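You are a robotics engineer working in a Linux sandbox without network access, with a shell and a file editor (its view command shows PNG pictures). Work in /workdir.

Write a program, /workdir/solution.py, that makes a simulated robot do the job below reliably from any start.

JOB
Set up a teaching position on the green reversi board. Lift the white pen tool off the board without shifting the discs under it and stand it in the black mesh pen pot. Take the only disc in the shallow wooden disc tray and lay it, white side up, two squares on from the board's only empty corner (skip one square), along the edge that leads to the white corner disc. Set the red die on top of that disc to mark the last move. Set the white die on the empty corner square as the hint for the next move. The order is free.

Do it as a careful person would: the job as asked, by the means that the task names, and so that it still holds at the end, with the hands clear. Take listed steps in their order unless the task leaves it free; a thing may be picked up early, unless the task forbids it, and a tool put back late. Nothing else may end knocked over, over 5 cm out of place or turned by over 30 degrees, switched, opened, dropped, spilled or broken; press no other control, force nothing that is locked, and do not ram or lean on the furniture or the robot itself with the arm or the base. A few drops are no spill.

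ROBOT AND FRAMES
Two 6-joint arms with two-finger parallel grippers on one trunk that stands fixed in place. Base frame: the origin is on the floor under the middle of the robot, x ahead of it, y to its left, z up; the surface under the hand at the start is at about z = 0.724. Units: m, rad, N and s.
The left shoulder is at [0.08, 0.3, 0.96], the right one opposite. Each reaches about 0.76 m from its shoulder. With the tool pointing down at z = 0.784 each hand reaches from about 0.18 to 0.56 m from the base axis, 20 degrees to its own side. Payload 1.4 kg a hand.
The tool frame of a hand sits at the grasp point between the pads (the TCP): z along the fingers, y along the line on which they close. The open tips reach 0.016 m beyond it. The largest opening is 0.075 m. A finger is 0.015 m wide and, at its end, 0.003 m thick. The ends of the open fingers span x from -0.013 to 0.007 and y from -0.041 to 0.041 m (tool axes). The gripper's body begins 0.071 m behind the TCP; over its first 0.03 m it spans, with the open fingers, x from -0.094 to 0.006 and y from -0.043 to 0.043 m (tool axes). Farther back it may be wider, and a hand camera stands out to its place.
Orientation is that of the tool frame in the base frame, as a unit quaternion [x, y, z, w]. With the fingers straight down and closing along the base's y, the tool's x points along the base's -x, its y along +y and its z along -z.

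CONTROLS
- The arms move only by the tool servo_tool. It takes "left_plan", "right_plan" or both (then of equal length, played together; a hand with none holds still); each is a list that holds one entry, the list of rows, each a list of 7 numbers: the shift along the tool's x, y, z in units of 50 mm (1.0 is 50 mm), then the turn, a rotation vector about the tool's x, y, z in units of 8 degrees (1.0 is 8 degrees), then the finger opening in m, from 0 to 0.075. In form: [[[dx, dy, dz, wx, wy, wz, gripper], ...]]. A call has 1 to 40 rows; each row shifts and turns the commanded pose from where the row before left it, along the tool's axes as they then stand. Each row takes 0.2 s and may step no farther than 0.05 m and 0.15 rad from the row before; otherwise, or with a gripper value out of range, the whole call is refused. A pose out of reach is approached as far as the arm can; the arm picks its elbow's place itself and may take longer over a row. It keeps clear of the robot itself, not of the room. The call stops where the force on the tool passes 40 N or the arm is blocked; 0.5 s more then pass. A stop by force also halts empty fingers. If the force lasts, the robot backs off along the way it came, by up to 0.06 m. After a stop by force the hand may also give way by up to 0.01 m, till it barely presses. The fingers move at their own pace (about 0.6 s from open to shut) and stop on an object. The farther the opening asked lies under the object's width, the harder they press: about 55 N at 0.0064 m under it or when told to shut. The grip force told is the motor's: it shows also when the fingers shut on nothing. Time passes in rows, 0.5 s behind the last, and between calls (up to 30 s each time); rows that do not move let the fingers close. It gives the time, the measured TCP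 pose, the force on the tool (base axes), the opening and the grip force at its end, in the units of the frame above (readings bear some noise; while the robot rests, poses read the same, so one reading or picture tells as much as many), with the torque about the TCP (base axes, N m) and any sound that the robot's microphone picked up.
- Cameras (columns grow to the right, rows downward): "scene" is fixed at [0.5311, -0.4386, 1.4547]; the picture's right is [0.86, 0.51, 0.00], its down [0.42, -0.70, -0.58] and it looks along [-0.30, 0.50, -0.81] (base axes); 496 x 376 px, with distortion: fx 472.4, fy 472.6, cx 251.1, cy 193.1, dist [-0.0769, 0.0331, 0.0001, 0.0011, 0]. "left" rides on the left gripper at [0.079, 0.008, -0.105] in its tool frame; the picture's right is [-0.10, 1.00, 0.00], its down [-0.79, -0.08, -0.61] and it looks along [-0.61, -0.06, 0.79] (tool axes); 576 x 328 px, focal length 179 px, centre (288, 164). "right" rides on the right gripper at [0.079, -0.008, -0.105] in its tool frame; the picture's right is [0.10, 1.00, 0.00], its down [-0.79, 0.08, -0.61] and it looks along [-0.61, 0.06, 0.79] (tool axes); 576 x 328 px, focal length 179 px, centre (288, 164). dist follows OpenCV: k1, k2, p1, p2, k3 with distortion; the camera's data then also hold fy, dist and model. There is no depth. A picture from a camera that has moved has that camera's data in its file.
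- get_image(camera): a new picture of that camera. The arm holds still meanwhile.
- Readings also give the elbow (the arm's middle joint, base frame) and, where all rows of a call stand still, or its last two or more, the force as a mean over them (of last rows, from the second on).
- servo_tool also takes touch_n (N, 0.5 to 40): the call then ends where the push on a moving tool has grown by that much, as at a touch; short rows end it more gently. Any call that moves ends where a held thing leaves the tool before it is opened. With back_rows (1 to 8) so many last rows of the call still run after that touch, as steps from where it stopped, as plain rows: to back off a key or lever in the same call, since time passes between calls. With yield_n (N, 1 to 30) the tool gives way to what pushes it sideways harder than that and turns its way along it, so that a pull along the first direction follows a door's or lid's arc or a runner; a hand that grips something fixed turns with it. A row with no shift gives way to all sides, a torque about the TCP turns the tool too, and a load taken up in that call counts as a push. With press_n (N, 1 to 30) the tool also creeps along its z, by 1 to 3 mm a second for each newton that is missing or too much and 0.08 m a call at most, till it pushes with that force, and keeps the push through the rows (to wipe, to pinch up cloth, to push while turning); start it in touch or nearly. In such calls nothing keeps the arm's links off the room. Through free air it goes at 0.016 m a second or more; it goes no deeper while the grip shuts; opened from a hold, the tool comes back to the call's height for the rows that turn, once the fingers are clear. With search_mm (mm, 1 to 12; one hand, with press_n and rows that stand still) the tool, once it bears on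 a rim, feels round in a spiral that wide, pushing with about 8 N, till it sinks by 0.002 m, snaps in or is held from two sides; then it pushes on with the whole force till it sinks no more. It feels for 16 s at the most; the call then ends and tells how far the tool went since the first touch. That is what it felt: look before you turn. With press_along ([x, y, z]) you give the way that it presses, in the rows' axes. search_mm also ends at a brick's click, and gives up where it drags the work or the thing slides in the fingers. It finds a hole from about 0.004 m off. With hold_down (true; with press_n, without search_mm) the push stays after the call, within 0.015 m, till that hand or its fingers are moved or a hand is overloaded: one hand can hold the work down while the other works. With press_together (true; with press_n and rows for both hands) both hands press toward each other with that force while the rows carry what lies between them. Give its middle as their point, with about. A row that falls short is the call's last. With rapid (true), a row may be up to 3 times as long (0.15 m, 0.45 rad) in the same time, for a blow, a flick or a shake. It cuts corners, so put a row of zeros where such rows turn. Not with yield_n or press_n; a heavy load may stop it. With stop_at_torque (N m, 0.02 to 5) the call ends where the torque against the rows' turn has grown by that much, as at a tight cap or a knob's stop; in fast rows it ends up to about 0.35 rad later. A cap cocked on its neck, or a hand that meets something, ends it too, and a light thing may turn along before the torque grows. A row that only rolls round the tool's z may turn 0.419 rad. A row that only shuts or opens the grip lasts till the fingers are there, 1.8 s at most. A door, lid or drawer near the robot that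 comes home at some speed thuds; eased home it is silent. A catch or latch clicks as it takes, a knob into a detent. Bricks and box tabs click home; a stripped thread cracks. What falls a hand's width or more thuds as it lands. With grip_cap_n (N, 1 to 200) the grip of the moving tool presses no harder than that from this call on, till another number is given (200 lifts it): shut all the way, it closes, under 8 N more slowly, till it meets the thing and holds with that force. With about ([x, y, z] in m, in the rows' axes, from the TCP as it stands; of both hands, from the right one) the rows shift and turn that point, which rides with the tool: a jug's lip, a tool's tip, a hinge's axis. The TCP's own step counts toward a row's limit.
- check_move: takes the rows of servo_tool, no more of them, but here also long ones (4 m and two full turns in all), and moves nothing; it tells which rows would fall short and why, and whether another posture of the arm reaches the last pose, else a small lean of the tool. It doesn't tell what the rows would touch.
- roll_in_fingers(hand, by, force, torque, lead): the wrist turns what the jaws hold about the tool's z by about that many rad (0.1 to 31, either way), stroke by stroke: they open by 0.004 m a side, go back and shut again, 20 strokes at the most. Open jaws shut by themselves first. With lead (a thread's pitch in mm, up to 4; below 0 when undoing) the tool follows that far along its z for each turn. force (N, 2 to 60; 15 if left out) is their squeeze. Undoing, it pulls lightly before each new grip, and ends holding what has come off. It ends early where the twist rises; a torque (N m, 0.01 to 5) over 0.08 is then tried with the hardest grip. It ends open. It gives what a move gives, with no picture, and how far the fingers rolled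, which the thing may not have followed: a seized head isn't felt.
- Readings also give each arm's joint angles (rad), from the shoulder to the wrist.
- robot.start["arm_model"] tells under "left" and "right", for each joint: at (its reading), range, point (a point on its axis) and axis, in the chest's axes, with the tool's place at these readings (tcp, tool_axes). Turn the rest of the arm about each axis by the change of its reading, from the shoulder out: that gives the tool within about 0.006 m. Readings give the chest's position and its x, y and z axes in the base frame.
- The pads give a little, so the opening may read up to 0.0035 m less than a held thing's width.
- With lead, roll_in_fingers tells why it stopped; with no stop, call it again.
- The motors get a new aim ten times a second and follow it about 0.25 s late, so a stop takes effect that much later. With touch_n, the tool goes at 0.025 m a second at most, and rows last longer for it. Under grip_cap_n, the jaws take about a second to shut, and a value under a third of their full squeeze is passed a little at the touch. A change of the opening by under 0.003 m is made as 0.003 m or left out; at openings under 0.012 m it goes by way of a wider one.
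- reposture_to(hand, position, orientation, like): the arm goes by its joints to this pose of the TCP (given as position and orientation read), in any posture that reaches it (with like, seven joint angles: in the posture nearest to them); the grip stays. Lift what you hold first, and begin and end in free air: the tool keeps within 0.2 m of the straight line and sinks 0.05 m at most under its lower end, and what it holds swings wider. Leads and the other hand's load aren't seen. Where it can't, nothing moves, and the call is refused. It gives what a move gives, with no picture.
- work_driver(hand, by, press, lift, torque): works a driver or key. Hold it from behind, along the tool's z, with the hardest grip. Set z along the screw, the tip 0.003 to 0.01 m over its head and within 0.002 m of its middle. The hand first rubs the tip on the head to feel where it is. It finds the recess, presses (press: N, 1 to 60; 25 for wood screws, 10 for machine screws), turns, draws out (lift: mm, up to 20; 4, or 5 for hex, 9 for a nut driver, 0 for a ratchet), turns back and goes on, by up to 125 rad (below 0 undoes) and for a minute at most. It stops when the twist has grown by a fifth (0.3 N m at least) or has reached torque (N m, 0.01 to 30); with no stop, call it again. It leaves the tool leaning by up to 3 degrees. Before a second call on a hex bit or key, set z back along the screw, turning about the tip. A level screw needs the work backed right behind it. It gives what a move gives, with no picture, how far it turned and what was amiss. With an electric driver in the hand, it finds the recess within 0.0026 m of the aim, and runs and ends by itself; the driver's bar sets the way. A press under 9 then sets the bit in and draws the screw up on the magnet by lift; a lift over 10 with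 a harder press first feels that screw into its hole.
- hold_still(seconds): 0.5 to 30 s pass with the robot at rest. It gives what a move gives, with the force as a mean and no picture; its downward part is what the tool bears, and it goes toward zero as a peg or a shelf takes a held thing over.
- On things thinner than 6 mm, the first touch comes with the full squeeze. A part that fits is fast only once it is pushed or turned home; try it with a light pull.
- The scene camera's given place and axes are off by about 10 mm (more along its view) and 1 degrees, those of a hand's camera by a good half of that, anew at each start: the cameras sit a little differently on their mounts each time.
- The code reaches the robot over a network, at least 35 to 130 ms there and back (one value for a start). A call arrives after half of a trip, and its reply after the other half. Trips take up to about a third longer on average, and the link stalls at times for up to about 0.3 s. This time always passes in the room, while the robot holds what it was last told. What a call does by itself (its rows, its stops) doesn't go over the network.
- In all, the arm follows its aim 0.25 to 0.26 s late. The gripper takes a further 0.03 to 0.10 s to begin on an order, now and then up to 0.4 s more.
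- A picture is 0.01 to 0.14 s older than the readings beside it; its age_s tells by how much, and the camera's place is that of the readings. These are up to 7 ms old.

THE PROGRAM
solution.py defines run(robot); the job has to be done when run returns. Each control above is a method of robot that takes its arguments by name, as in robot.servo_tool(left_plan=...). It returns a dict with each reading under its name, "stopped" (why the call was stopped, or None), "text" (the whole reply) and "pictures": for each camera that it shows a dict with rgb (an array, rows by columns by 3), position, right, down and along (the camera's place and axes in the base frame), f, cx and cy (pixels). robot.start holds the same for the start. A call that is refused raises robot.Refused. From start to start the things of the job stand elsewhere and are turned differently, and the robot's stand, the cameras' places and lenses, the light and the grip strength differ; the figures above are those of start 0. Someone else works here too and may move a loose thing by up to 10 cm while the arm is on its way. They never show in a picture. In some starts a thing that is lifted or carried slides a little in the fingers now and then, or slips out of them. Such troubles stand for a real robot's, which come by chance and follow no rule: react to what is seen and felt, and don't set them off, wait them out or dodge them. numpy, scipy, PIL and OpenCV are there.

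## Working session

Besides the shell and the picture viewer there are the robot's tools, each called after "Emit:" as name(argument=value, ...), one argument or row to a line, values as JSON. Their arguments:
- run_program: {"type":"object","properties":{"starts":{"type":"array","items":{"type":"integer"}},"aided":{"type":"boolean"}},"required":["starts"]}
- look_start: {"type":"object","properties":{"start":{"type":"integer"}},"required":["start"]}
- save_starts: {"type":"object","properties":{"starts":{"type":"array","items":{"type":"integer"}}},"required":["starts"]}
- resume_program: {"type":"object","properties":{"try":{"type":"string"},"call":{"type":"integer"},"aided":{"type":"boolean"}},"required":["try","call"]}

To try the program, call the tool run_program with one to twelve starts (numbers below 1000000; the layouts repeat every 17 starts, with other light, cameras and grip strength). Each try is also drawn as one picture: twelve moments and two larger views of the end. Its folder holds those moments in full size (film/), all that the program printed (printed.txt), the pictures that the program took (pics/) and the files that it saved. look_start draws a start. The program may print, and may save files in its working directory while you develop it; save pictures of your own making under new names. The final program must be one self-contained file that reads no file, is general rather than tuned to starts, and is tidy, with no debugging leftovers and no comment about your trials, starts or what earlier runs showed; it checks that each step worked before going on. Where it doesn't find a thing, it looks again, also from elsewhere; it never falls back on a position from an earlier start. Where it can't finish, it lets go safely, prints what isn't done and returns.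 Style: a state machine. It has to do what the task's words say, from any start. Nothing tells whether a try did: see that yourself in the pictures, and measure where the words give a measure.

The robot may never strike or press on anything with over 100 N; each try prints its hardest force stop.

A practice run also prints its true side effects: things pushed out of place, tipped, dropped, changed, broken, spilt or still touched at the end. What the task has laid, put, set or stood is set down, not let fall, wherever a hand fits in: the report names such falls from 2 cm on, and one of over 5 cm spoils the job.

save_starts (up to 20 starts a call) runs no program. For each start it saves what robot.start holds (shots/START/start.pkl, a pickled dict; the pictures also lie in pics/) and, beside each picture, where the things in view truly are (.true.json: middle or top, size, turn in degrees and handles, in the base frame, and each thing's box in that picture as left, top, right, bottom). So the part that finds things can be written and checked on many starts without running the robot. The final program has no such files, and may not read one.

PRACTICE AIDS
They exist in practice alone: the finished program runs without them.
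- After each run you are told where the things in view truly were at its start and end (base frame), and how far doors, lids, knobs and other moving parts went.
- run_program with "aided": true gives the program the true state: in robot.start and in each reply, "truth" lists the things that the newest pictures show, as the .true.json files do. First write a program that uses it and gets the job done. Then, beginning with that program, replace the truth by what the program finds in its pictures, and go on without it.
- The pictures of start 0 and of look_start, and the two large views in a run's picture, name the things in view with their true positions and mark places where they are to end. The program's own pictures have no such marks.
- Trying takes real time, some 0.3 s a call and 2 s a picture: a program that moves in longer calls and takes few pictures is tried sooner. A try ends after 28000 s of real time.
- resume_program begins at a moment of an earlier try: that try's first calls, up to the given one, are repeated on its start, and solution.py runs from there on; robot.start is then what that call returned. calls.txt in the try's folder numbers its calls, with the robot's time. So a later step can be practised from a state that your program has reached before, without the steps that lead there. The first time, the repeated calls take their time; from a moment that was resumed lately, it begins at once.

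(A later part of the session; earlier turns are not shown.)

```bash
cd /workdir && cat dev.py faults.py; cat an97.py an93.py an91.py; ls; ls tries 2>/dev/null | tail -30
```

```text
# ================= development wrapper =================
import pickle, time, sys, traceback
np.set_printoptions(precision=1, suppress=True, linewidth=220)
class Dev:
    def __init__(s): s.truth={}; s.views=[]; s.job=None; s.state=''; s.calls=0; s.dice=None; s.Bt=None; s.t=0; s.events=[]; s.first={}; s.last={}
    def note(s, reply):
        T=reply.get('truth')
        if not T: return
        s.raw=T; s.fresh=set()
        for t in T:
            if t['name']=='board square a eight': s.Bt=frame(np.eye(3),np.array(t['top'])+[3.5*SQUARE,-3.5*SQUARE,0])
        if s.Bt is None: return
        for t in T:
            if t['name']=='reversi disc':
                c=np.array(t['centre'])-s.Bt[:3,3]; d=np.linalg.norm(Board.CELLS+[0,0,0.003]-c,axis=1); k=int(d.argmin())
                if d[k]<0.02 and k not in [6, 7, 15, 22, 23, 31, 39, 48, 51, 52, 55, 59, 60, 62]: s.first.setdefault(k,c); s.last[k]=c
        dice=[t for t in T if t['name']=='dice']
        def put(n,t): s.truth[n]=t; s.fresh.add(n)
        if s.dice is None and len(dice)==2: s.dice=True; put('red die',dice[0]); put('white die',dice[1])
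        elif len(dice)==2: put('red die',dice[0]); put('white die',dice[1])
        elif len(dice)==1 and s.dice:
            d=[np.linalg.norm(np.subtract(s.truth[n]['centre'],dice[0]['centre'])) for n in ('red die','white die')]
            n=('red die','white die')[int(np.argmin(d))]
            if min(d)>0.003 and s.job.name in ('red die','white die'): n=s.job.name
            put(n,dice[0])
        for t in T:
            n={'pen tool':'pen','pen pot':'pot','disc tray':'tray','hand gel cap':'gel','pencil':'pencil'}.get(t['name'])
            if n and 'centre' in t: put(n,t)
            if t['name']=='reversi disc':
                c=np.array(t['centre'])-s.Bt[:3,3]
                d=np.linalg.norm(Board.CELLS+[0,0,0.003]-c,axis=1); k=int(d.argmin())
                if k in [6, 7, 15, 22, 23, 31, 39, 48, 51, 52, 55, 59, 60, 62] or d[k]>0.012 or abs(c[2]-0.003)>0.002: put('disc',t)
    def W(s):
        return s.job.rig.board.pose@inverse(s.Bt)
    def poses(s):
        out={}
        if s.Bt is None or not s.job.rig.board: return out
        for n,t in s.truth.items():
            z=t['foot_top_z'][0] if n!='gel' else 0.724
            out[n]=s.W()@upright([*t['centre'][:2],z],np.radians(t['yaw']) if n!='gel' else 0)
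        return out
    def centres(s):
        return {n:transform(s.W(),t['centre']) for n,t in s.truth.items()} if s.Bt is not None and s.job.rig.board else {}
DEV=Dev()
class Proxy:
    def __init__(s,r):
        s.r=r; s.start=dict(r.start); s.Refused=r.Refused; s.start['pictures']=dict(s.start.get('pictures',{}))
        for c in ('left','right'):
            if c not in s.start['pictures']: s.start['pictures'][c]=r.get_image(camera=c)['pictures'][c]
    def servo_tool(s,**k):
        r=s.r.servo_tool(**k); DEV.calls+=1; DEV.t=r['time']; DEV.reply=r
        extra=[l for l in r['text'].split('\n') if not l.startswith(('left_','right_','chest','time','left joints','right joints'))]
        if extra: print('   [%d] text'%DEV.calls,extra)
        return r
    def get_image(s,**k):
        r=s.r.get_image(**k); DEV.calls+=1; DEV.note(r); DEV.pic=r['pictures'][k['camera']]; return r
_look=Rig.look
def look(self,camera):
    v=_look(self,camera); j=DEV.job
    DEV.views.append(dict(call=DEV.calls,camera=camera,pic=DEV.pic,pose=v.pose,fitted=v.fitted,hidden=np.packbits(v.hidden),state=DEV.state,name=j.name,
        arm=j.arm and j.arm.name,in_hand=j.in_hand,tools={h:(a.pose,a.opening) for h,a in self.arms.items()},truth=DEV.poses(),centres=DEV.centres(),raw=dict(DEV.truth),all=getattr(DEV,'raw',None),Bt=DEV.Bt,fresh=set(getattr(DEV,'fresh',()))))
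    msg='   [%d] look %s fit %s'%(DEV.calls,camera,v.fitted)
    c=DEV.centres()
    if j.name in c and j.arm and DEV.state not in('survey',):
        msg+=' true in tool %s tilt %s'%(transform(inverse(j.arm.pose),c[j.name])*1e3,DEV.truth[j.name]['tilt'])
        if j.in_hand is not None: msg+=' held %s'%(transform(j.in_hand,[0,0,THINGS[j.name].points[:,2].max()/2])*1e3)
    print(msg); return v
Rig.look=look
_follow=Rig.follow
def follow(self,arm,path):
    _follow(self,arm,path)
    print('   [%d] t%.0f %s %d rows to'%(DEV.calls,DEV.t,arm.name,len(path)-1),arm.pose[:3,3]*1e3,'err',(arm.reading[:3,3]-path[-1][0][:3,3])*1e3,'F',arm.force,'open %.1f'%(arm.opening*1e3))
Rig.follow=follow
def _err(n):
    w=DEV.job.world; T=DEV.poses()
    if n not in w.where: return n+' ?'
    if n not in T: return n+' %s'%(w.where[n][:3,3]*1e3)
    return n+' e%s'%((w.where[n]-T[n])[:3,3]*1e3)
_rec=World.recognise
def rec(self,views,held):
    _rec(self,views,held)
    print('   [%d] recognise'%DEV.calls,len(views),' '.join(_err(n) for n in SHAPES),'end %.2f'%DEV.end,'off',[float(round(1e3*np.linalg.norm(self.where[n][:3,3]-self.target(n)),1)) for n in list(THINGS)[:3] if n in self.where and 'disc' in self.where])
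World.recognise=rec
_so=stands_out
def stands_out(views,colour,points):
    r=_so(views,colour,points)
    if colour=='white': DEV.end=r.max()
    return r
DEV.end=0
_fit=World.fit
def fit(self,name,views,guess,*a,**k):
    q,p=_fit(self,name,views,guess,*a,**k)
    if len(views)<3: print('   [%d] fit'%DEV.calls,name,'q %.2f'%q,'moved',untwist(inverse(guess)@p)[[0,1,5]]*[1e3,1e3,57.3])
    return q,p
World.fit=fit
def wrap(n):
    f=getattr(Job,n)
    def g(self,*a):
        DEV.state=n; print('==',n,self.name,'cpu %.0f'%time.process_time(),'call',DEV.calls); return f(self,*a)
    setattr(Job,n,g)
for n in STATES: wrap(n)
def run(robot):
    real=sys.stdout; sys.stdout=open('trace.txt','w')
    DEV.job=job=Job(Proxy(robot)); DEV.note(robot.start)
    try: job.run()
    except Exception: traceback.print_exc(file=sys.stdout)
    b=job.rig.board; sys.stdout.close(); sys.stdout=real
    print(''.join([l for l in open('trace.txt') if not l.startswith(('   [','=='))])[-900:])
    print('discs',len(DEV.first),'largest shift %.1f mm'%(1e3*max([0]+[np.linalg.norm(DEV.first[k]-DEV.last[k]) for k in DEV.first])))
    print('shifts',{k:[round(float(x)*1e3) for x in (DEV.last[k]-DEV.first[k])] for k in DEV.first if np.linalg.norm(DEV.first[k]-DEV.last[k])>0.003})
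    pickle.dump(dict(views=DEV.views,board=b and b.__dict__,arms={h:a.__dict__ for h,a in job.rig.arms.items()}),open('log.pkl','wb'))
_st=Board.strays
def strays(self,views):
    r=_st(self,views)
    print('strays',len(views),[(int(np.linalg.norm(self.CELLS-transform(inverse(self.pose),t+w),axis=1).argmin()),[round(float(x)*1e3) for x in -(w@self.pose[:3,:3])[:2]]) for t,w in r[:7]],
          'true',{k:[round(float(x)*1e3) for x in (DEV.last[k]-DEV.first[k])[:2]] for k in DEV.first if np.linalg.norm(DEV.first[k]-DEV.last[k])>0.003})
    return r
Board.strays=strays
# ================= fault injection (development only) =================
import collections
COUNT=collections.Counter()
if 'noscene' in FAULT:
    _gi=Proxy.get_image
    def gi(s,**k):
        r=_gi(s,**k)
        if k['camera']=='scene':
            p=r['pictures']['scene']; p['rgb']=np.full_like(np.asarray(p['rgb']),90)
        return r
    Proxy.get_image=gi
def failing(n,times,key=lambda s:s.name,when=lambda s:True):
    f=getattr(Job,n)
    def g(self,*a):
        if when(self) and COUNT[n,key(self)]<times:
            COUNT[n,key(self)]+=1; raise Trouble('injected in %s'%n)
        return f(self,*a)
    setattr(Job,n,g)
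if 'putback' in FAULT:
    _lw0=Job.lower
    def lw0(self,goal,heights,*a):
        if DEV.state=='place' and heights[0]==0.003 and self.name!='white die' and COUNT['sd',self.name]<3:
            COUNT['sd',self.name]+=1; raise Trouble('injected before set_down')
        return _lw0(self,goal,heights,*a)
    Job.lower=lw0
    _sg=Rig.set_grip
    def sg(self,arm,opening):
        if DEV.state=='hand_over' and opening==0 and COUNT['ho']<3:
            COUNT['ho']+=1; raise Trouble('injected before taking')
        return _sg(self,arm,opening)
    Rig.set_grip=sg
if 'insert' in FAULT:
    _lw=Job.lower
    def lw(self,goal,heights,*a):
        if DEV.state=='insert' and heights[0]==0.065 and COUNT['in']<3:
            COUNT['in']+=1; raise Trouble('injected in the mouth')
        return _lw(self,goal,heights,*a)
    Job.lower=lw
if 'potshift' in FAULT:
    _in=Job.insert
    def ins(self):
        if COUNT['ps']<1:
            COUNT['ps']+=1; self.world.where['pot']=shifted(self.world.where['pot'],[-0.03,0.03,0])
        return _in(self)
    Job.insert=ins
if 'stash' in FAULT:
    STASH={}; RNG=np.random.default_rng()
    _tg=World.target
    World.target=lambda s,n: STASH[n] if n in STASH else _tg(s,n)
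    _ap=Job.approach
    def ap(self):
        n,w=self.name,self.world
        if n in('red die','white die') and COUNT['st',n]<1:
            COUNT['st',n]+=1; room=w.room(n); p0=w.where[n][:3,3]
            eave=Room(w.board.table,[],w.overhangs,w.overhangs,[])
            for k in range(3000):
                p=p0+RNG.uniform(0.02,0.15)*heading(RNG.uniform(0,6.3))
                c=room.clearance(p[None],p[2])[0]; e=eave.clearance(p[None],p[2])[0]
                if c<0.013 or e<0.006 or p[0]<w.board.solid()[:,0].min()+0.01 or abs(w.grounded(n,upright(p))[2,3]-w.board.table)>0.001: continue
                far=p[0]>w.where['bottle'][0,3]-0.04 if 'bottle' in w.where else True
                if (far and min(c,e)<0.04 if k<1500 else min(c,e)<0.02):
                    STASH[n]=p
                    if best(grasp_options([self.left],w,n,(14,26,38),range(0,360,90))): print('stash',n,p*1e3,'gaps %.0f %.0f'%(c*1e3,e*1e3)); break
                    del STASH[n]
        return _ap(self)
    Job.approach=ap
    _lg=Job.let_go
    def lg(self,*a):
        STASH.pop(self.name,None); return _lg(self,*a)
    Job.let_go=lg
if 'boardshift' in FAULT:
    _sv=Job.survey
    def sv(self):
        if self.name=='disc' and COUNT['bs']<1:
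            COUNT['bs']+=1; self.rig.board.pose=self.rig.board.pose@upright([0.007,-0.006,0],0.02); print('board shifted (empty hands)')
        return _sv(self)
    Job.survey=sv
    _pl=Job.place
    def pl(self):
        if self.name=='white die' and COUNT['bs2']<1:
            COUNT['bs2']+=1; self.rig.board.pose=self.rig.board.pose@upright([-0.02,0.035,0],-0.05); print('board shifted (carrying)')
        return _pl(self)
    Job.place=pl
if 'droppen' in FAULT:
    RNG=np.random.default_rng(); _play=Rig.play
    def play(self,arm,rows,**o):
        if DEV.state=='hand_over' and arm.name=='right' and len(rows)>12 and arm.grip==0 and COUNT['dp']<1:
            COUNT['dp']+=1; k=int(RNG.integers(2,12)); print('pen dropped in row',k)
            rows=[list(r) for r in rows[:k+2]]
            for r in rows[k:]: r[6]=0.04
            try: _play(self,arm,rows+[[0]*6+[0.04]]*2,grip_cap_n=200)
            finally: arm.command=arm.reading.copy()
            raise Trouble('injected drop')
        return _play(self,arm,rows,**o)
    Rig.play=play
if 'resumed' in FAULT:
    def _empty(s):
        e=np.sign(np.sum(s.votes[-8:],0)); e[[7,23]]=1; return e
    Board.empty=property(_empty); Board.targets=lambda s:(7,23)
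from logs import *
cv2.setNumThreads(1)
def rebuild(d,nth=0,after=0):
    V,b,A=load_any(d); arms={}
    for h in A:
        a=Arm.__new__(Arm); a.__dict__.update(A[h]); arms[h]=a
    paint(V,b); w=World(b)
    groups=[]; 
    for v in V:
        if v.state=='survey' and v.call>=after:
            if v.camera=='scene' or not groups: groups.append([])
            groups[-1].append(v)
    w.recognise(groups[nth],None)
    return w,arms,groups[nth]
if __name__=='__main__':
    w,arms,G=rebuild('runs/038_start2122',2); print({n:(p[:3,3]*1e3).round().tolist() for n,p in w.where.items()}); print(arms['left'].limits.round(2).tolist(),arms['left'].home.round(2).tolist()); print('pencil',w.pencil[[0,-1]]*1e3,'yaw',np.degrees(yaw_of(w.where['red die'])))
    pickle.dump((w,arms),open('w2122.pkl','wb'))
    room=w.room('red die'); pose=w.where['red die']; arm=arms['left']; op=DIE+SPARE
    for pitch in (-38,-30,-20,-10,0,14,26,38):
        r=[]
        for turn,roll in itertools.product(range(0,360,15),range(-32,33,8)):
            g=tips_at(pose[:3,3]+0.0025*UP,tool_axes(yaw_of(pose)+np.radians(turn),np.radians(pitch),np.radians(roll)),op)
            f=room.freedom(g,op,pose[2,3])
            if f>0.2: r.append((round(min(f,9),2),round(arm.ease(g),2),round(arm.ease(shifted(g,HOVER*UP)),2),round(room.risk(g,op),2),round((np.degrees(yaw_of(pose))+turn+180)%360-180),roll))
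        ok=[x for x in r if x[1]>0.02 and x[2]>0.02]
        print(pitch,len(r),len(ok),str(sorted(ok)[::-1][:4]).replace('np.float64','').replace('np.float32',''))
    H=np.clip(room.height/0.12*255,0,255).astype(np.uint8); O=np.clip(room.overhangs/0.12*255,0,255).astype(np.uint8)
    img=np.dstack([H,H,np.maximum(H,O)]); c=((pose[:2,3]-Room.CORNER)/Room.CELL).astype(int); cv2.circle(img,tuple(map(int,c)),3,(0,255,0),-1)
    cv2.imwrite('v/m.png',cv2.resize(img[180:380,60:250].transpose(1,0,2)[::-1,::-1],None,fx=3,fy=3,interpolation=0))
from an91 import *
def job(d):
    w,arms,V=world_of(d); R=np.random.default_rng(int(d[-4:])); res=[]
    first=[v for v in V if 'pen' in v.truth][0].truth['pen']; last=w.where.pop('pen')
    for n in ('disc','red die','white die'): w.where[n]=upright(w.target(n))
    w.where['pen']=w.grounded('pen',first); a=best(pen_grasp_options(arms['right'],w,(-3,5,12,20,28))); start=a[0]
    todo=[w.grounded('pen',last)] if d[-4:] in('2101','2111') else []
    while len(res)<8:
        yaw=np.radians(R.uniform(-200,-40))
        p=todo.pop() if todo else w.grounded('pen',w.board.pose@upright([R.uniform(-0.17,-0.04),R.uniform(0.1,0.3),0],yaw))
        line=transform(p,np.linspace([-PEN_HALF,0,0],[PEN_HALF,0,0],20)); w.where.pop('pen',None)
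        if w.room(None).clearance(line,p[2,3]+0.002).min()<0.003: continue
        w.where['pen']=p
        a=best(pen_grasp_options(arms['right'],w,(-3,5,12,20,28)))
        if a and a[0]>-2: res.append('plain'); continue
        g=plan_grasp(arms,w,'pen')
        if not g: res.append('NONE'); continue
        ih=pinched(g[1],p,THINGS['pen'])
        try: o,t=plan_hand_over(arms['right'],arms['left'],w,ih); res.append('odd(%d)'%np.degrees(np.arcsin(-(o@ih)[2,0])))
        except Trouble: res.append('NOMEET')
    return d[5:]+' %.2f '%start+' '.join(res)
with Pool(2) as p:
    for r in p.imap(job,[d for d in sorted(glob.glob('runs/033_*')) if '2103' not in d]): print(r,flush=True)
from logs import *
from multiprocessing import Pool
cv2.setNumThreads(1)
def world_of(d):
    V,b,A=load_any(d); w=World(b); arms={}
    for h in A:
        a=Arm.__new__(Arm); a.__dict__.update(A[h]); arms[h]=a
    T=V[-1].truth
    for n in ('tray','pot','disc','red die','white die','pen'):
        if n in T: w.where[n]=T[n]
    return w,arms,V
def options(arm,world,alongs,pitches,skews,rolls):
    room,pose,opening=world.room('pen'),world.where['pen'],PEN_WIDTH+SPARE
    for along,pitch,skew,roll in itertools.product(alongs,np.radians(pitches),np.radians(skews),np.radians(rolls)):
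        axes=tool_axes(yaw_of(pose)+np.pi+skew,pitch,roll)
        g=tips_at(transform(pose,[along,0,THINGS['pen'].gap]),axes,opening)
        yield rate(arm,room,g,opening,pose[2,3],abs(pitch-0.08)+8*abs(skew)+2*abs(roll)+30*abs(along-0.012)),(along,round(np.degrees(pitch)),round(np.degrees(skew)),round(np.degrees(roll)))
if __name__=='__main__':
    for d in ('runs/033_start2101','runs/033_start2111'):
        w,arms,V=world_of(d); print(d,w.where['pen'][:3,3]*1e3,np.degrees(yaw_of(w.where['pen'])))
        for a in ([(0.012,),(5,12,20,28,-3),(0,-15,15),(0,)],[(0.012,0,0.024,0.036),(5,12,20,28,-3),(0,-15,15),(0,)],[(0.012,0,0.024,0.036),(-3,8,20,32,42),(0,-15,15),(0,-12,12,-24,24)]):
            t=time.time(); print(best(options(arms['right'],w,*a)),'%.1fs'%(time.time()-t))
    import re
    for d in sorted(glob.glob('runs/03[23]_*')):
        try: V,b,A=load_any(d)
        except Exception: continue
        s=[v for v in V if v.name=='pen' and v.state=='survey' and 'pen' in v.fresh]
        if len(s)>2:
            v=s[2]; p=v.truth['pen']; print(d[5:],(transform(inverse(b.pose),p[:3,3])*1e3).round(),p[:2,3].round(2),round(np.degrees(yaw_of(p))),v.raw['pen']['tilt'])
__pycache__
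an1.py
an10.py
an11.py
an12.py
an13.py
an14.py
an15.py
an16.py
an17.py
an18.py
an19.py
an2.py
an20.py
an21.py
an22.py
an23.py
an24.py
an25.py
an26.py
an27.py
an28.py
an29.py
an3.py
an30.py
an31.py
an32.py
an33.py
an34.py
an35.py
an36.py
an37.py
an38.py
an39.py
an4.py
an40.py
an41.py
an42.py
an43.py
an44.py
an45.py
an46.py
an47.py
an48.py
an49.py
an5.py
an50.py
an51.py
an52.py
an53.py
an54.py
an55.py
an56.py
an57.py
an58.py
an59.py
an6.py
an60.py
an61.py
an62.py
an63.py
an64.py
an65.py
an66.py
an67.py
an68.py
an69.py
an7.py
an70.py
an71.py
an72.py
an73.py
an74.py
an75.py
an76.py
an77.py
an78.py
an79.py
an8.py
an80.py
an81.py
an82.py
an83.py
an84.py
an85.py
an86.py
an87.py
an88.py
an89.py
an9.py
an90.py
an91.py
an92.py
an93.py
an94.py
an95.py
an96.py
an97.py
bad_disc.pkl
bad_pen.pkl
bad_red.pkl
bad_white.pkl
build.sh
cal.pkl
core.py
core_024.py
dev.py
exp2.py
exp3.py
exp4.py
exp5.py
exp_base.py
fake.py
fallback_013.py
fallback_029.py
faults.py
felt.pkl
kin.py
logs.py
mkworlds.py
mont.py
patch1.py
patch10.py
patch11.py
patch12.py
patch13.py
patch14.py
patch15.py
patch16.py
patch17.py
patch18.py
patch19.py
patch2.py
patch20.py
patch3.py
patch4.py
patch5.py
patch6.py
patch7.py
patch8.py
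patch9.py
pics
rep.pkl
runs
s1.txt
s2.txt
s3.txt
s4.txt
shots
solution.py
src
src_016
src_024
src_029
src_p12
start0
stress.py
tab.py
v
vis.py
w2122.pkl
world_stub.py
worlds.pkl
```

```bash
cd /workdir && ls runs | tail -20; for s in 2119 2113; do echo ==== $s; grep -n -E "^==|Trouble|recognise|text" runs/038_start$s/trace.txt | cut -c1-200 | head -90; done
```

```text
033_start2108
033_start2109
033_start2110
033_start2111
033_start2112
034_start2103
035_start2103
036_start2111
037_start2101
038_start2113
038_start2114
038_start2115
038_start2116
038_start2117
038_start2118
038_start2119
038_start2120
038_start2121
038_start2122
039_start2119
==== 2119
1:== find_board None cpu 0 call 0
5:== calibrate None cpu 1 call 3
33:== survey None cpu 5 call 30
45:   [41] recognise 5 tray e[-0.6  0.9  0. ] pot e[1.3 0.8 0. ] bottle [565.1 165.9 753.8] red die e[0.6 0.  0. ] pen e[-3.5  0.1  0.3] disc e[-0.   0.1  0.5] white die e[0.8 0.3 0. ] end 0.00 off [2
46:== approach disc cpu 10 call 41
57:== pick disc cpu 13 call 50
63:== place disc cpu 13 call 57
76:== survey disc cpu 14 call 69
88:   [80] recognise 5 tray e[-0.4  0.9  0. ] pot e[1.4 0.6 0. ] bottle [565.6 165.7 753.8] red die e[ 0.3 -0.2  0. ] pen e[-3.5  0.   0.3] disc e[ 0.6 -0.7 -0. ] white die e[0.6 0.1 0. ] end 0.00 off
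89:== approach red die cpu 17 call 80
97:== pick red die cpu 19 call 86
102:== place red die cpu 19 call 92
111:== survey red die cpu 19 call 101
120:   [109] recognise 4 tray e[0.2 1.2 0. ] pot e[1.6 1.2 0. ] bottle [565.7 165.6 753.8] red die e[-0.3 -0.9  0.3] pen e[-3.5  0.3  0.3] disc e[-0.1 -0.2 -0. ] white die e[0.5 0.1 0. ] end 0.00 off 
121:== approach white die cpu 22 call 109
128:== pick white die cpu 23 call 114
134:== place white die cpu 24 call 121
140:   [127] text ["left hand out of reach, approached as far as the arm can: row 1 (row 1: the arm would meet the robot's body; short by 0.004 m and 0.0 rad)"]
141:Trouble: the left arm fell short.
142:== recover white die cpu 24 call 127
151:   [135] recognise 4 tray e[-1.   0.8  0. ] pot e[-1.8 -1.3  0. ] bottle [565.7 166.2 753.8] red die e[-0.2  1.   0.3] pen e[-3.3  0.4  0.3] disc e[-0.1 -0.   0. ] white die ? end 0.00 off [4.6, 3
152:== place white die cpu 26 call 135
158:   [141] text ["left hand out of reach, approached as far as the arm can: row 1 (row 1: the arm would meet the robot's body; short by 0.004 m and 0.0 rad)"]
159:Trouble: the left arm fell short.
160:== recover white die cpu 26 call 141
169:   [149] recognise 4 tray e[-1.   0.8  0. ] pot e[-1.2 -1.2  0. ] bottle [564.8 165.  753.8] red die e[-0.3  1.1  0.3] pen e[-3.4  0.5  0.3] disc e[-0.1 -0.   0. ] white die ? end 0.00 off [4.6, 3
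170:== place white die cpu 28 call 149
172:   [151] text ["left hand out of reach, approached as far as the arm can: row 22 (row 22: the arm would meet the robot's body; short by 0.02 m and 0.017 rad)"]
173:Trouble: the left arm fell short.
174:== recover white die cpu 28 call 151
175:== put_back white die cpu 28 call 151
183:== survey white die cpu 28 call 159
192:   [167] recognise 4 tray e[-0.1  1.2  0. ] pot e[1.2 1.6 0. ] bottle [565.5 166.  753.8] red die e[-0.2 -0.9  0.3] pen e[-3.4 -0.1  0.3] disc e[-0.2 -0.3 -0. ] white die e[ 0.5 -0.4  0. ] end 0.0
193:== approach white die cpu 31 call 167
200:== pick white die cpu 33 call 172
206:== place white die cpu 33 call 179
209:   [182] text ["left hand out of reach, approached as far as the arm can: row 2 (row 2: the arm would meet the robot's body; short by 0.008 m and 0.0 rad)"]
210:Trouble: the left arm fell short.
211:== recover white die cpu 33 call 182
220:   [190] recognise 4 tray e[-1.2  0.7  0. ] pot e[-1.5 -1.   0. ] bottle [564.9 165.  753.8] red die e[-0.3  1.   0.3] pen e[-3.4  0.2  0.3] disc e[-0.2 -0.1  0. ] white die ? end 0.00 off [4.7, 3
221:== place white die cpu 35 call 190
227:   [196] text ["left hand out of reach, approached as far as the arm can: row 1 (row 1: the arm would meet the robot's body; short by 0.008 m and 0.0 rad)"]
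228:Trouble: the left arm fell short.
229:== recover white die cpu 36 call 196
238:   [204] recognise 4 tray e[-1.  -0.1  0. ] pot e[-1.6 -1.4  0. ] bottle [565.3 165.3 753.8] red die e[-0.2  1.2  0.3] pen e[-3.4  0.2  0.3] disc e[-0.2 -0.1  0. ] white die ? end 0.00 off [4.7, 3
239:== place white die cpu 37 call 204
243:   [208] text ["left hand out of reach, approached as far as the arm can: row 3 (row 3: the arm would meet the robot's body; short by 0.004 m and 0.0 rad)"]
244:Trouble: the left arm fell short.
245:== recover white die cpu 38 call 208
246:== put_back white die cpu 38 call 208
254:== survey white die cpu 38 call 216
263:   [224] recognise 4 tray e[0.1 1.3 0. ] pot e[1.7 1.4 0. ] bottle [565.5 166.  753.8] red die e[-0.4 -0.8  0.3] pen e[-3.3 -0.1  0.3] disc e[-0.1 -0.3  0. ] white die e[0.7 0.2 0. ] end 0.00 off 
264:== approach pen cpu 40 call 224
272:== pick pen cpu 41 call 230
277:== hand_over pen cpu 41 call 236
279:Trouble: injected drop.
280:== recover pen cpu 43 call 237
282:== survey pen cpu 43 call 239
291:   [247] recognise 4 tray e[0.1 1.3 0. ] pot e[1.9 1.4 0. ] bottle [565.5 166.  753.8] red die e[ 0.4 -2.2  0. ] pen e[ 1.3 -1.7  0. ] disc e[-0.2 -0.5  0. ] white die e[0.6 0.2 0. ] end 0.00 off 
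292:== approach red die cpu 46 call 247
300:== pick red die cpu 48 call 253
305:== place red die cpu 48 call 259
315:== survey red die cpu 48 call 269
324:   [277] recognise 4 tray e[-0.   1.4  0. ] pot e[1.7 1.7 0. ] bottle [565.7 165.7 753.8] red die e[ 0.2 -0.9  0.3] pen e[ 1.4 -1.7  0. ] disc e[-0.  -0.4  0. ] white die e[0.6 0.1 0. ] end 0.00 o
325:== approach pen cpu 50 call 277
326:Trouble: the pen is out of reach.
327:== recover pen cpu 50 call 277
329:== survey pen cpu 50 call 278
338:   [286] recognise 4 tray e[0.  1.2 0. ] pot e[1.1 1.4 0. ] bottle [565.8 165.8 753.8] red die e[ 0.2 -0.9  0.3] pen e[ 0.7 -1.7  0. ] disc e[-0.2 -0.4  0. ] white die e[0.9 0.1 0. ] end 0.00 off 
339:== approach white die cpu 53 call 286
346:== pick white die cpu 55 call 291
351:== place white die cpu 55 call 297
360:== survey white die cpu 55 call 306
369:   [314] recognise 4 tray e[0.2 1.2 0. ] pot e[1.9 1.9 0. ] bottle [565.4 166.  753.8] red die e[ 0.2 -0.8  0.3] pen e[ 0.7 -1.7  0. ] disc e[-0.1 -0.4  0. ] white die e[ 0.4 -0.7  0. ] end 0.00 o
370:== approach pen cpu 57 call 314
371:Trouble: the pen is out of reach.
372:== recover pen cpu 57 call 314
374:== survey pen cpu 57 call 315
383:   [323] recognise 4 tray e[0.2 1.3 0. ] pot e[1.7 1.3 0. ] bottle [565.2 165.8 753.8] red die e[ 0.1 -0.8  0.3] pen e[ 1.  -1.6  0. ] disc e[-0.1 -0.4  0. ] white die e[ 0.4 -0.9  0. ] end 0.00 o
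384:== approach pen cpu 59 call 323
385:Trouble: the pen is out of reach.
386:== recover pen cpu 60 call 323
388:== survey pen cpu 60 call 324
397:   [332] recognise 4 tray e[0.1 1.2 0. ] pot e[2.2 1.4 0. ] bottle [565.6 166.  753.8] red die e[ 0.1 -1.   0.3] pen e[ 0.6 -1.7  0. ] disc e[-0.1 -0.2  0. ] white die e[ 0.5 -0.7 -0. ] end 0.00 o
398:== approach pen cpu 62 call 332
399:Trouble: the pen is out of reach.
400:== recover pen cpu 62 call 332
402:== survey pen cpu 62 call 333
411:   [341] recognise 4 tray e[0.  1.1 0. ] pot e[1.9 1.5 0. ] bottle [564.9 165.9 753.8] red die e[ 0.1 -0.9  0.3] pen e[ 0.5 -1.6  0. ] disc e[-0.2 -0.4  0. ] white die e[ 0.4 -0.7 -0. ] end 0.00 o
412:== approach pen cpu 64 call 341
==== 2113
1:== find_board None cpu 0 call 0
5:== calibrate None cpu 1 call 3
29:== survey None cpu 5 call 26
41:   [37] recognise 5 tray e[-1.9  1.7  0. ] pot e[-0.5  0.6  0. ] bottle [677.  161.8 730.4] red die e[ 0.3 -0.7  0. ] pen e[-3.  -0.1  0.3] disc e[ 0.2 -0.   0.5] white die e[1.1 0.  0. ] end 0.00 
42:== approach disc cpu 11 call 37
50:== pick disc cpu 13 call 43
59:== place disc cpu 13 call 54
70:== survey disc cpu 13 call 64
82:   [75] recognise 5 tray e[-1.4  2.2  0. ] pot e[-0.2  1.   0. ] bottle [676.3 157.6 730.4] red die e[ 0.5 -0.8  0. ] pen e[-2.5 31.1  0.3] disc e[ 0.5 -0.5  0. ] white die e[1.2 0.2 0. ] end 0.00 
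83:== approach red die cpu 16 call 75
91:== pick red die cpu 18 call 81
96:== place red die cpu 19 call 87
105:== survey red die cpu 19 call 96
114:   [104] recognise 4 tray e[-1.   3.2  0. ] pot e[-0.7  2.1  0. ] bottle [675.4 161.7 730.4] red die e[0.3 0.3 0.3] pen e[-3.3  0.4  0.3] disc e[ 0.3 -0.9  0. ] white die e[1.  0.1 0. ] end 0.00 o
115:== approach white die cpu 21 call 104
122:== pick white die cpu 24 call 109
127:== place white die cpu 24 call 115
136:== survey white die cpu 24 call 124
145:   [132] recognise 4 tray e[-1.   2.6  0. ] pot e[-0.7  2.4  0. ] bottle [675.9 161.6 730.4] red die e[0.1 0.3 0.3] pen e[-3.3  0.4  0.3] disc e[ 0.1 -0.9  0. ] white die e[ 0.1 -0.3  0. ] end 0.0
146:== approach pen cpu 27 call 132
154:== pick pen cpu 27 call 138
161:== hand_over pen cpu 27 call 146
163:Trouble: injected drop.
164:== recover pen cpu 29 call 147
166:== survey pen cpu 29 call 149
175:   [157] recognise 4 tray e[-0.8  2.4  0. ] pot e[-0.3  1.3  0. ] bottle [675.6 161.  730.4] red die e[0.3 0.  0.3] pen e[ 1.  -3.9  0.3] disc e[ 0.5 -1.3  0. ] white die e[ 0.3 -0.7 -0. ] end 0.0
176:== approach pen cpu 32 call 157
177:Trouble: the pen is out of reach.
178:== recover pen cpu 35 call 157
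180:== survey pen cpu 35 call 158
189:   [166] recognise 4 tray e[-1.9  3.   0. ] pot e[0.3 1.5 0. ] bottle [676.2 160.6 730.4] red die e[0.3 0.4 0.3] pen e[ 2.1 -3.1  0.3] disc e[ 0.3 -0.8  0. ] white die e[ 0.2 -0.1  0. ] end 0.00 o
190:== approach pen cpu 37 call 166
191:Trouble: the pen is out of reach.
192:== recover pen cpu 40 call 166
194:== survey pen cpu 40 call 167
203:   [175] recognise 4 tray e[-0.9  2.5  0. ] pot e[-0.1  2.3  0. ] bottle [675.8 161.5 730.4] red die e[0.4 0.2 0.3] pen e[ 2.4 -3.1  0.3] disc e[ 0.3 -1.   0. ] white die e[0.1 0.  0. ] end 0.00 o
204:== approach pen cpu 42 call 175
205:Trouble: the pen is out of reach.
206:== recover pen cpu 45 call 175
208:== survey pen cpu 45 call 176
217:   [184] recognise 4 tray e[-0.8  2.3  0. ] pot e[-0.8  1.5  0. ] bottle [675.7 161.2 730.4] red die e[0.2 0.2 0.3] pen e[ 1.6 -3.6  0.3] disc e[ 0.4 -0.9  0. ] white die e[ 0.2 -0.1  0. ] end 0.0
218:== approach pen cpu 48 call 184
219:Trouble: the pen is out of reach.
220:== recover pen cpu 51 call 184
222:== survey pen cpu 51 call 185
231:   [193] recognise 4 tray e[-0.6  2.7  0. ] pot e[-0.8  1.5  0. ] bottle [675.7 161.4 730.4] red die e[0.3 0.1 0.3] pen e[ 2.4 -3.2  0.3] disc e[ 0.4 -0.9  0. ] white die e[ 0.2 -0.2  0. ] end 0.0
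232:== approach pen cpu 53 call 193
233:Trouble: the pen is out of reach.
234:== recover pen cpu 56 call 193
236:== survey pen cpu 56 call 194
245:   [202] recognise 4 tray e[-1.4  2.6  0. ] pot e[-0.4  1.5  0. ] bottle [675.7 161.2 730.4] red die e[0.2 0.2 0.3] pen e[ 1.5 -3.8  0.3] disc e[ 0.5 -1.2 -0. ] white die e[ 0.1 -0.3 -0. ] end 0.0
246:== approach pen cpu 58 call 202
247:Trouble: the pen is out of reach.
248:== recover pen cpu 61 call 202
250:== survey pen cpu 61 call 203
259:   [211] recognise 4 tray e[-2.1  3.8  0. ] pot e[-0.6  1.8  0. ] bottle [676.3 160.9 730.4] red die e[0.  0.4 0.3] pen e[ 1.4 -3.7  0.3] disc e[ 0.2 -0.8 -0. ] white die e[ 0.1 -0.1  0. ] end 0.0
260:== finish pen cpu 63 call 211
```

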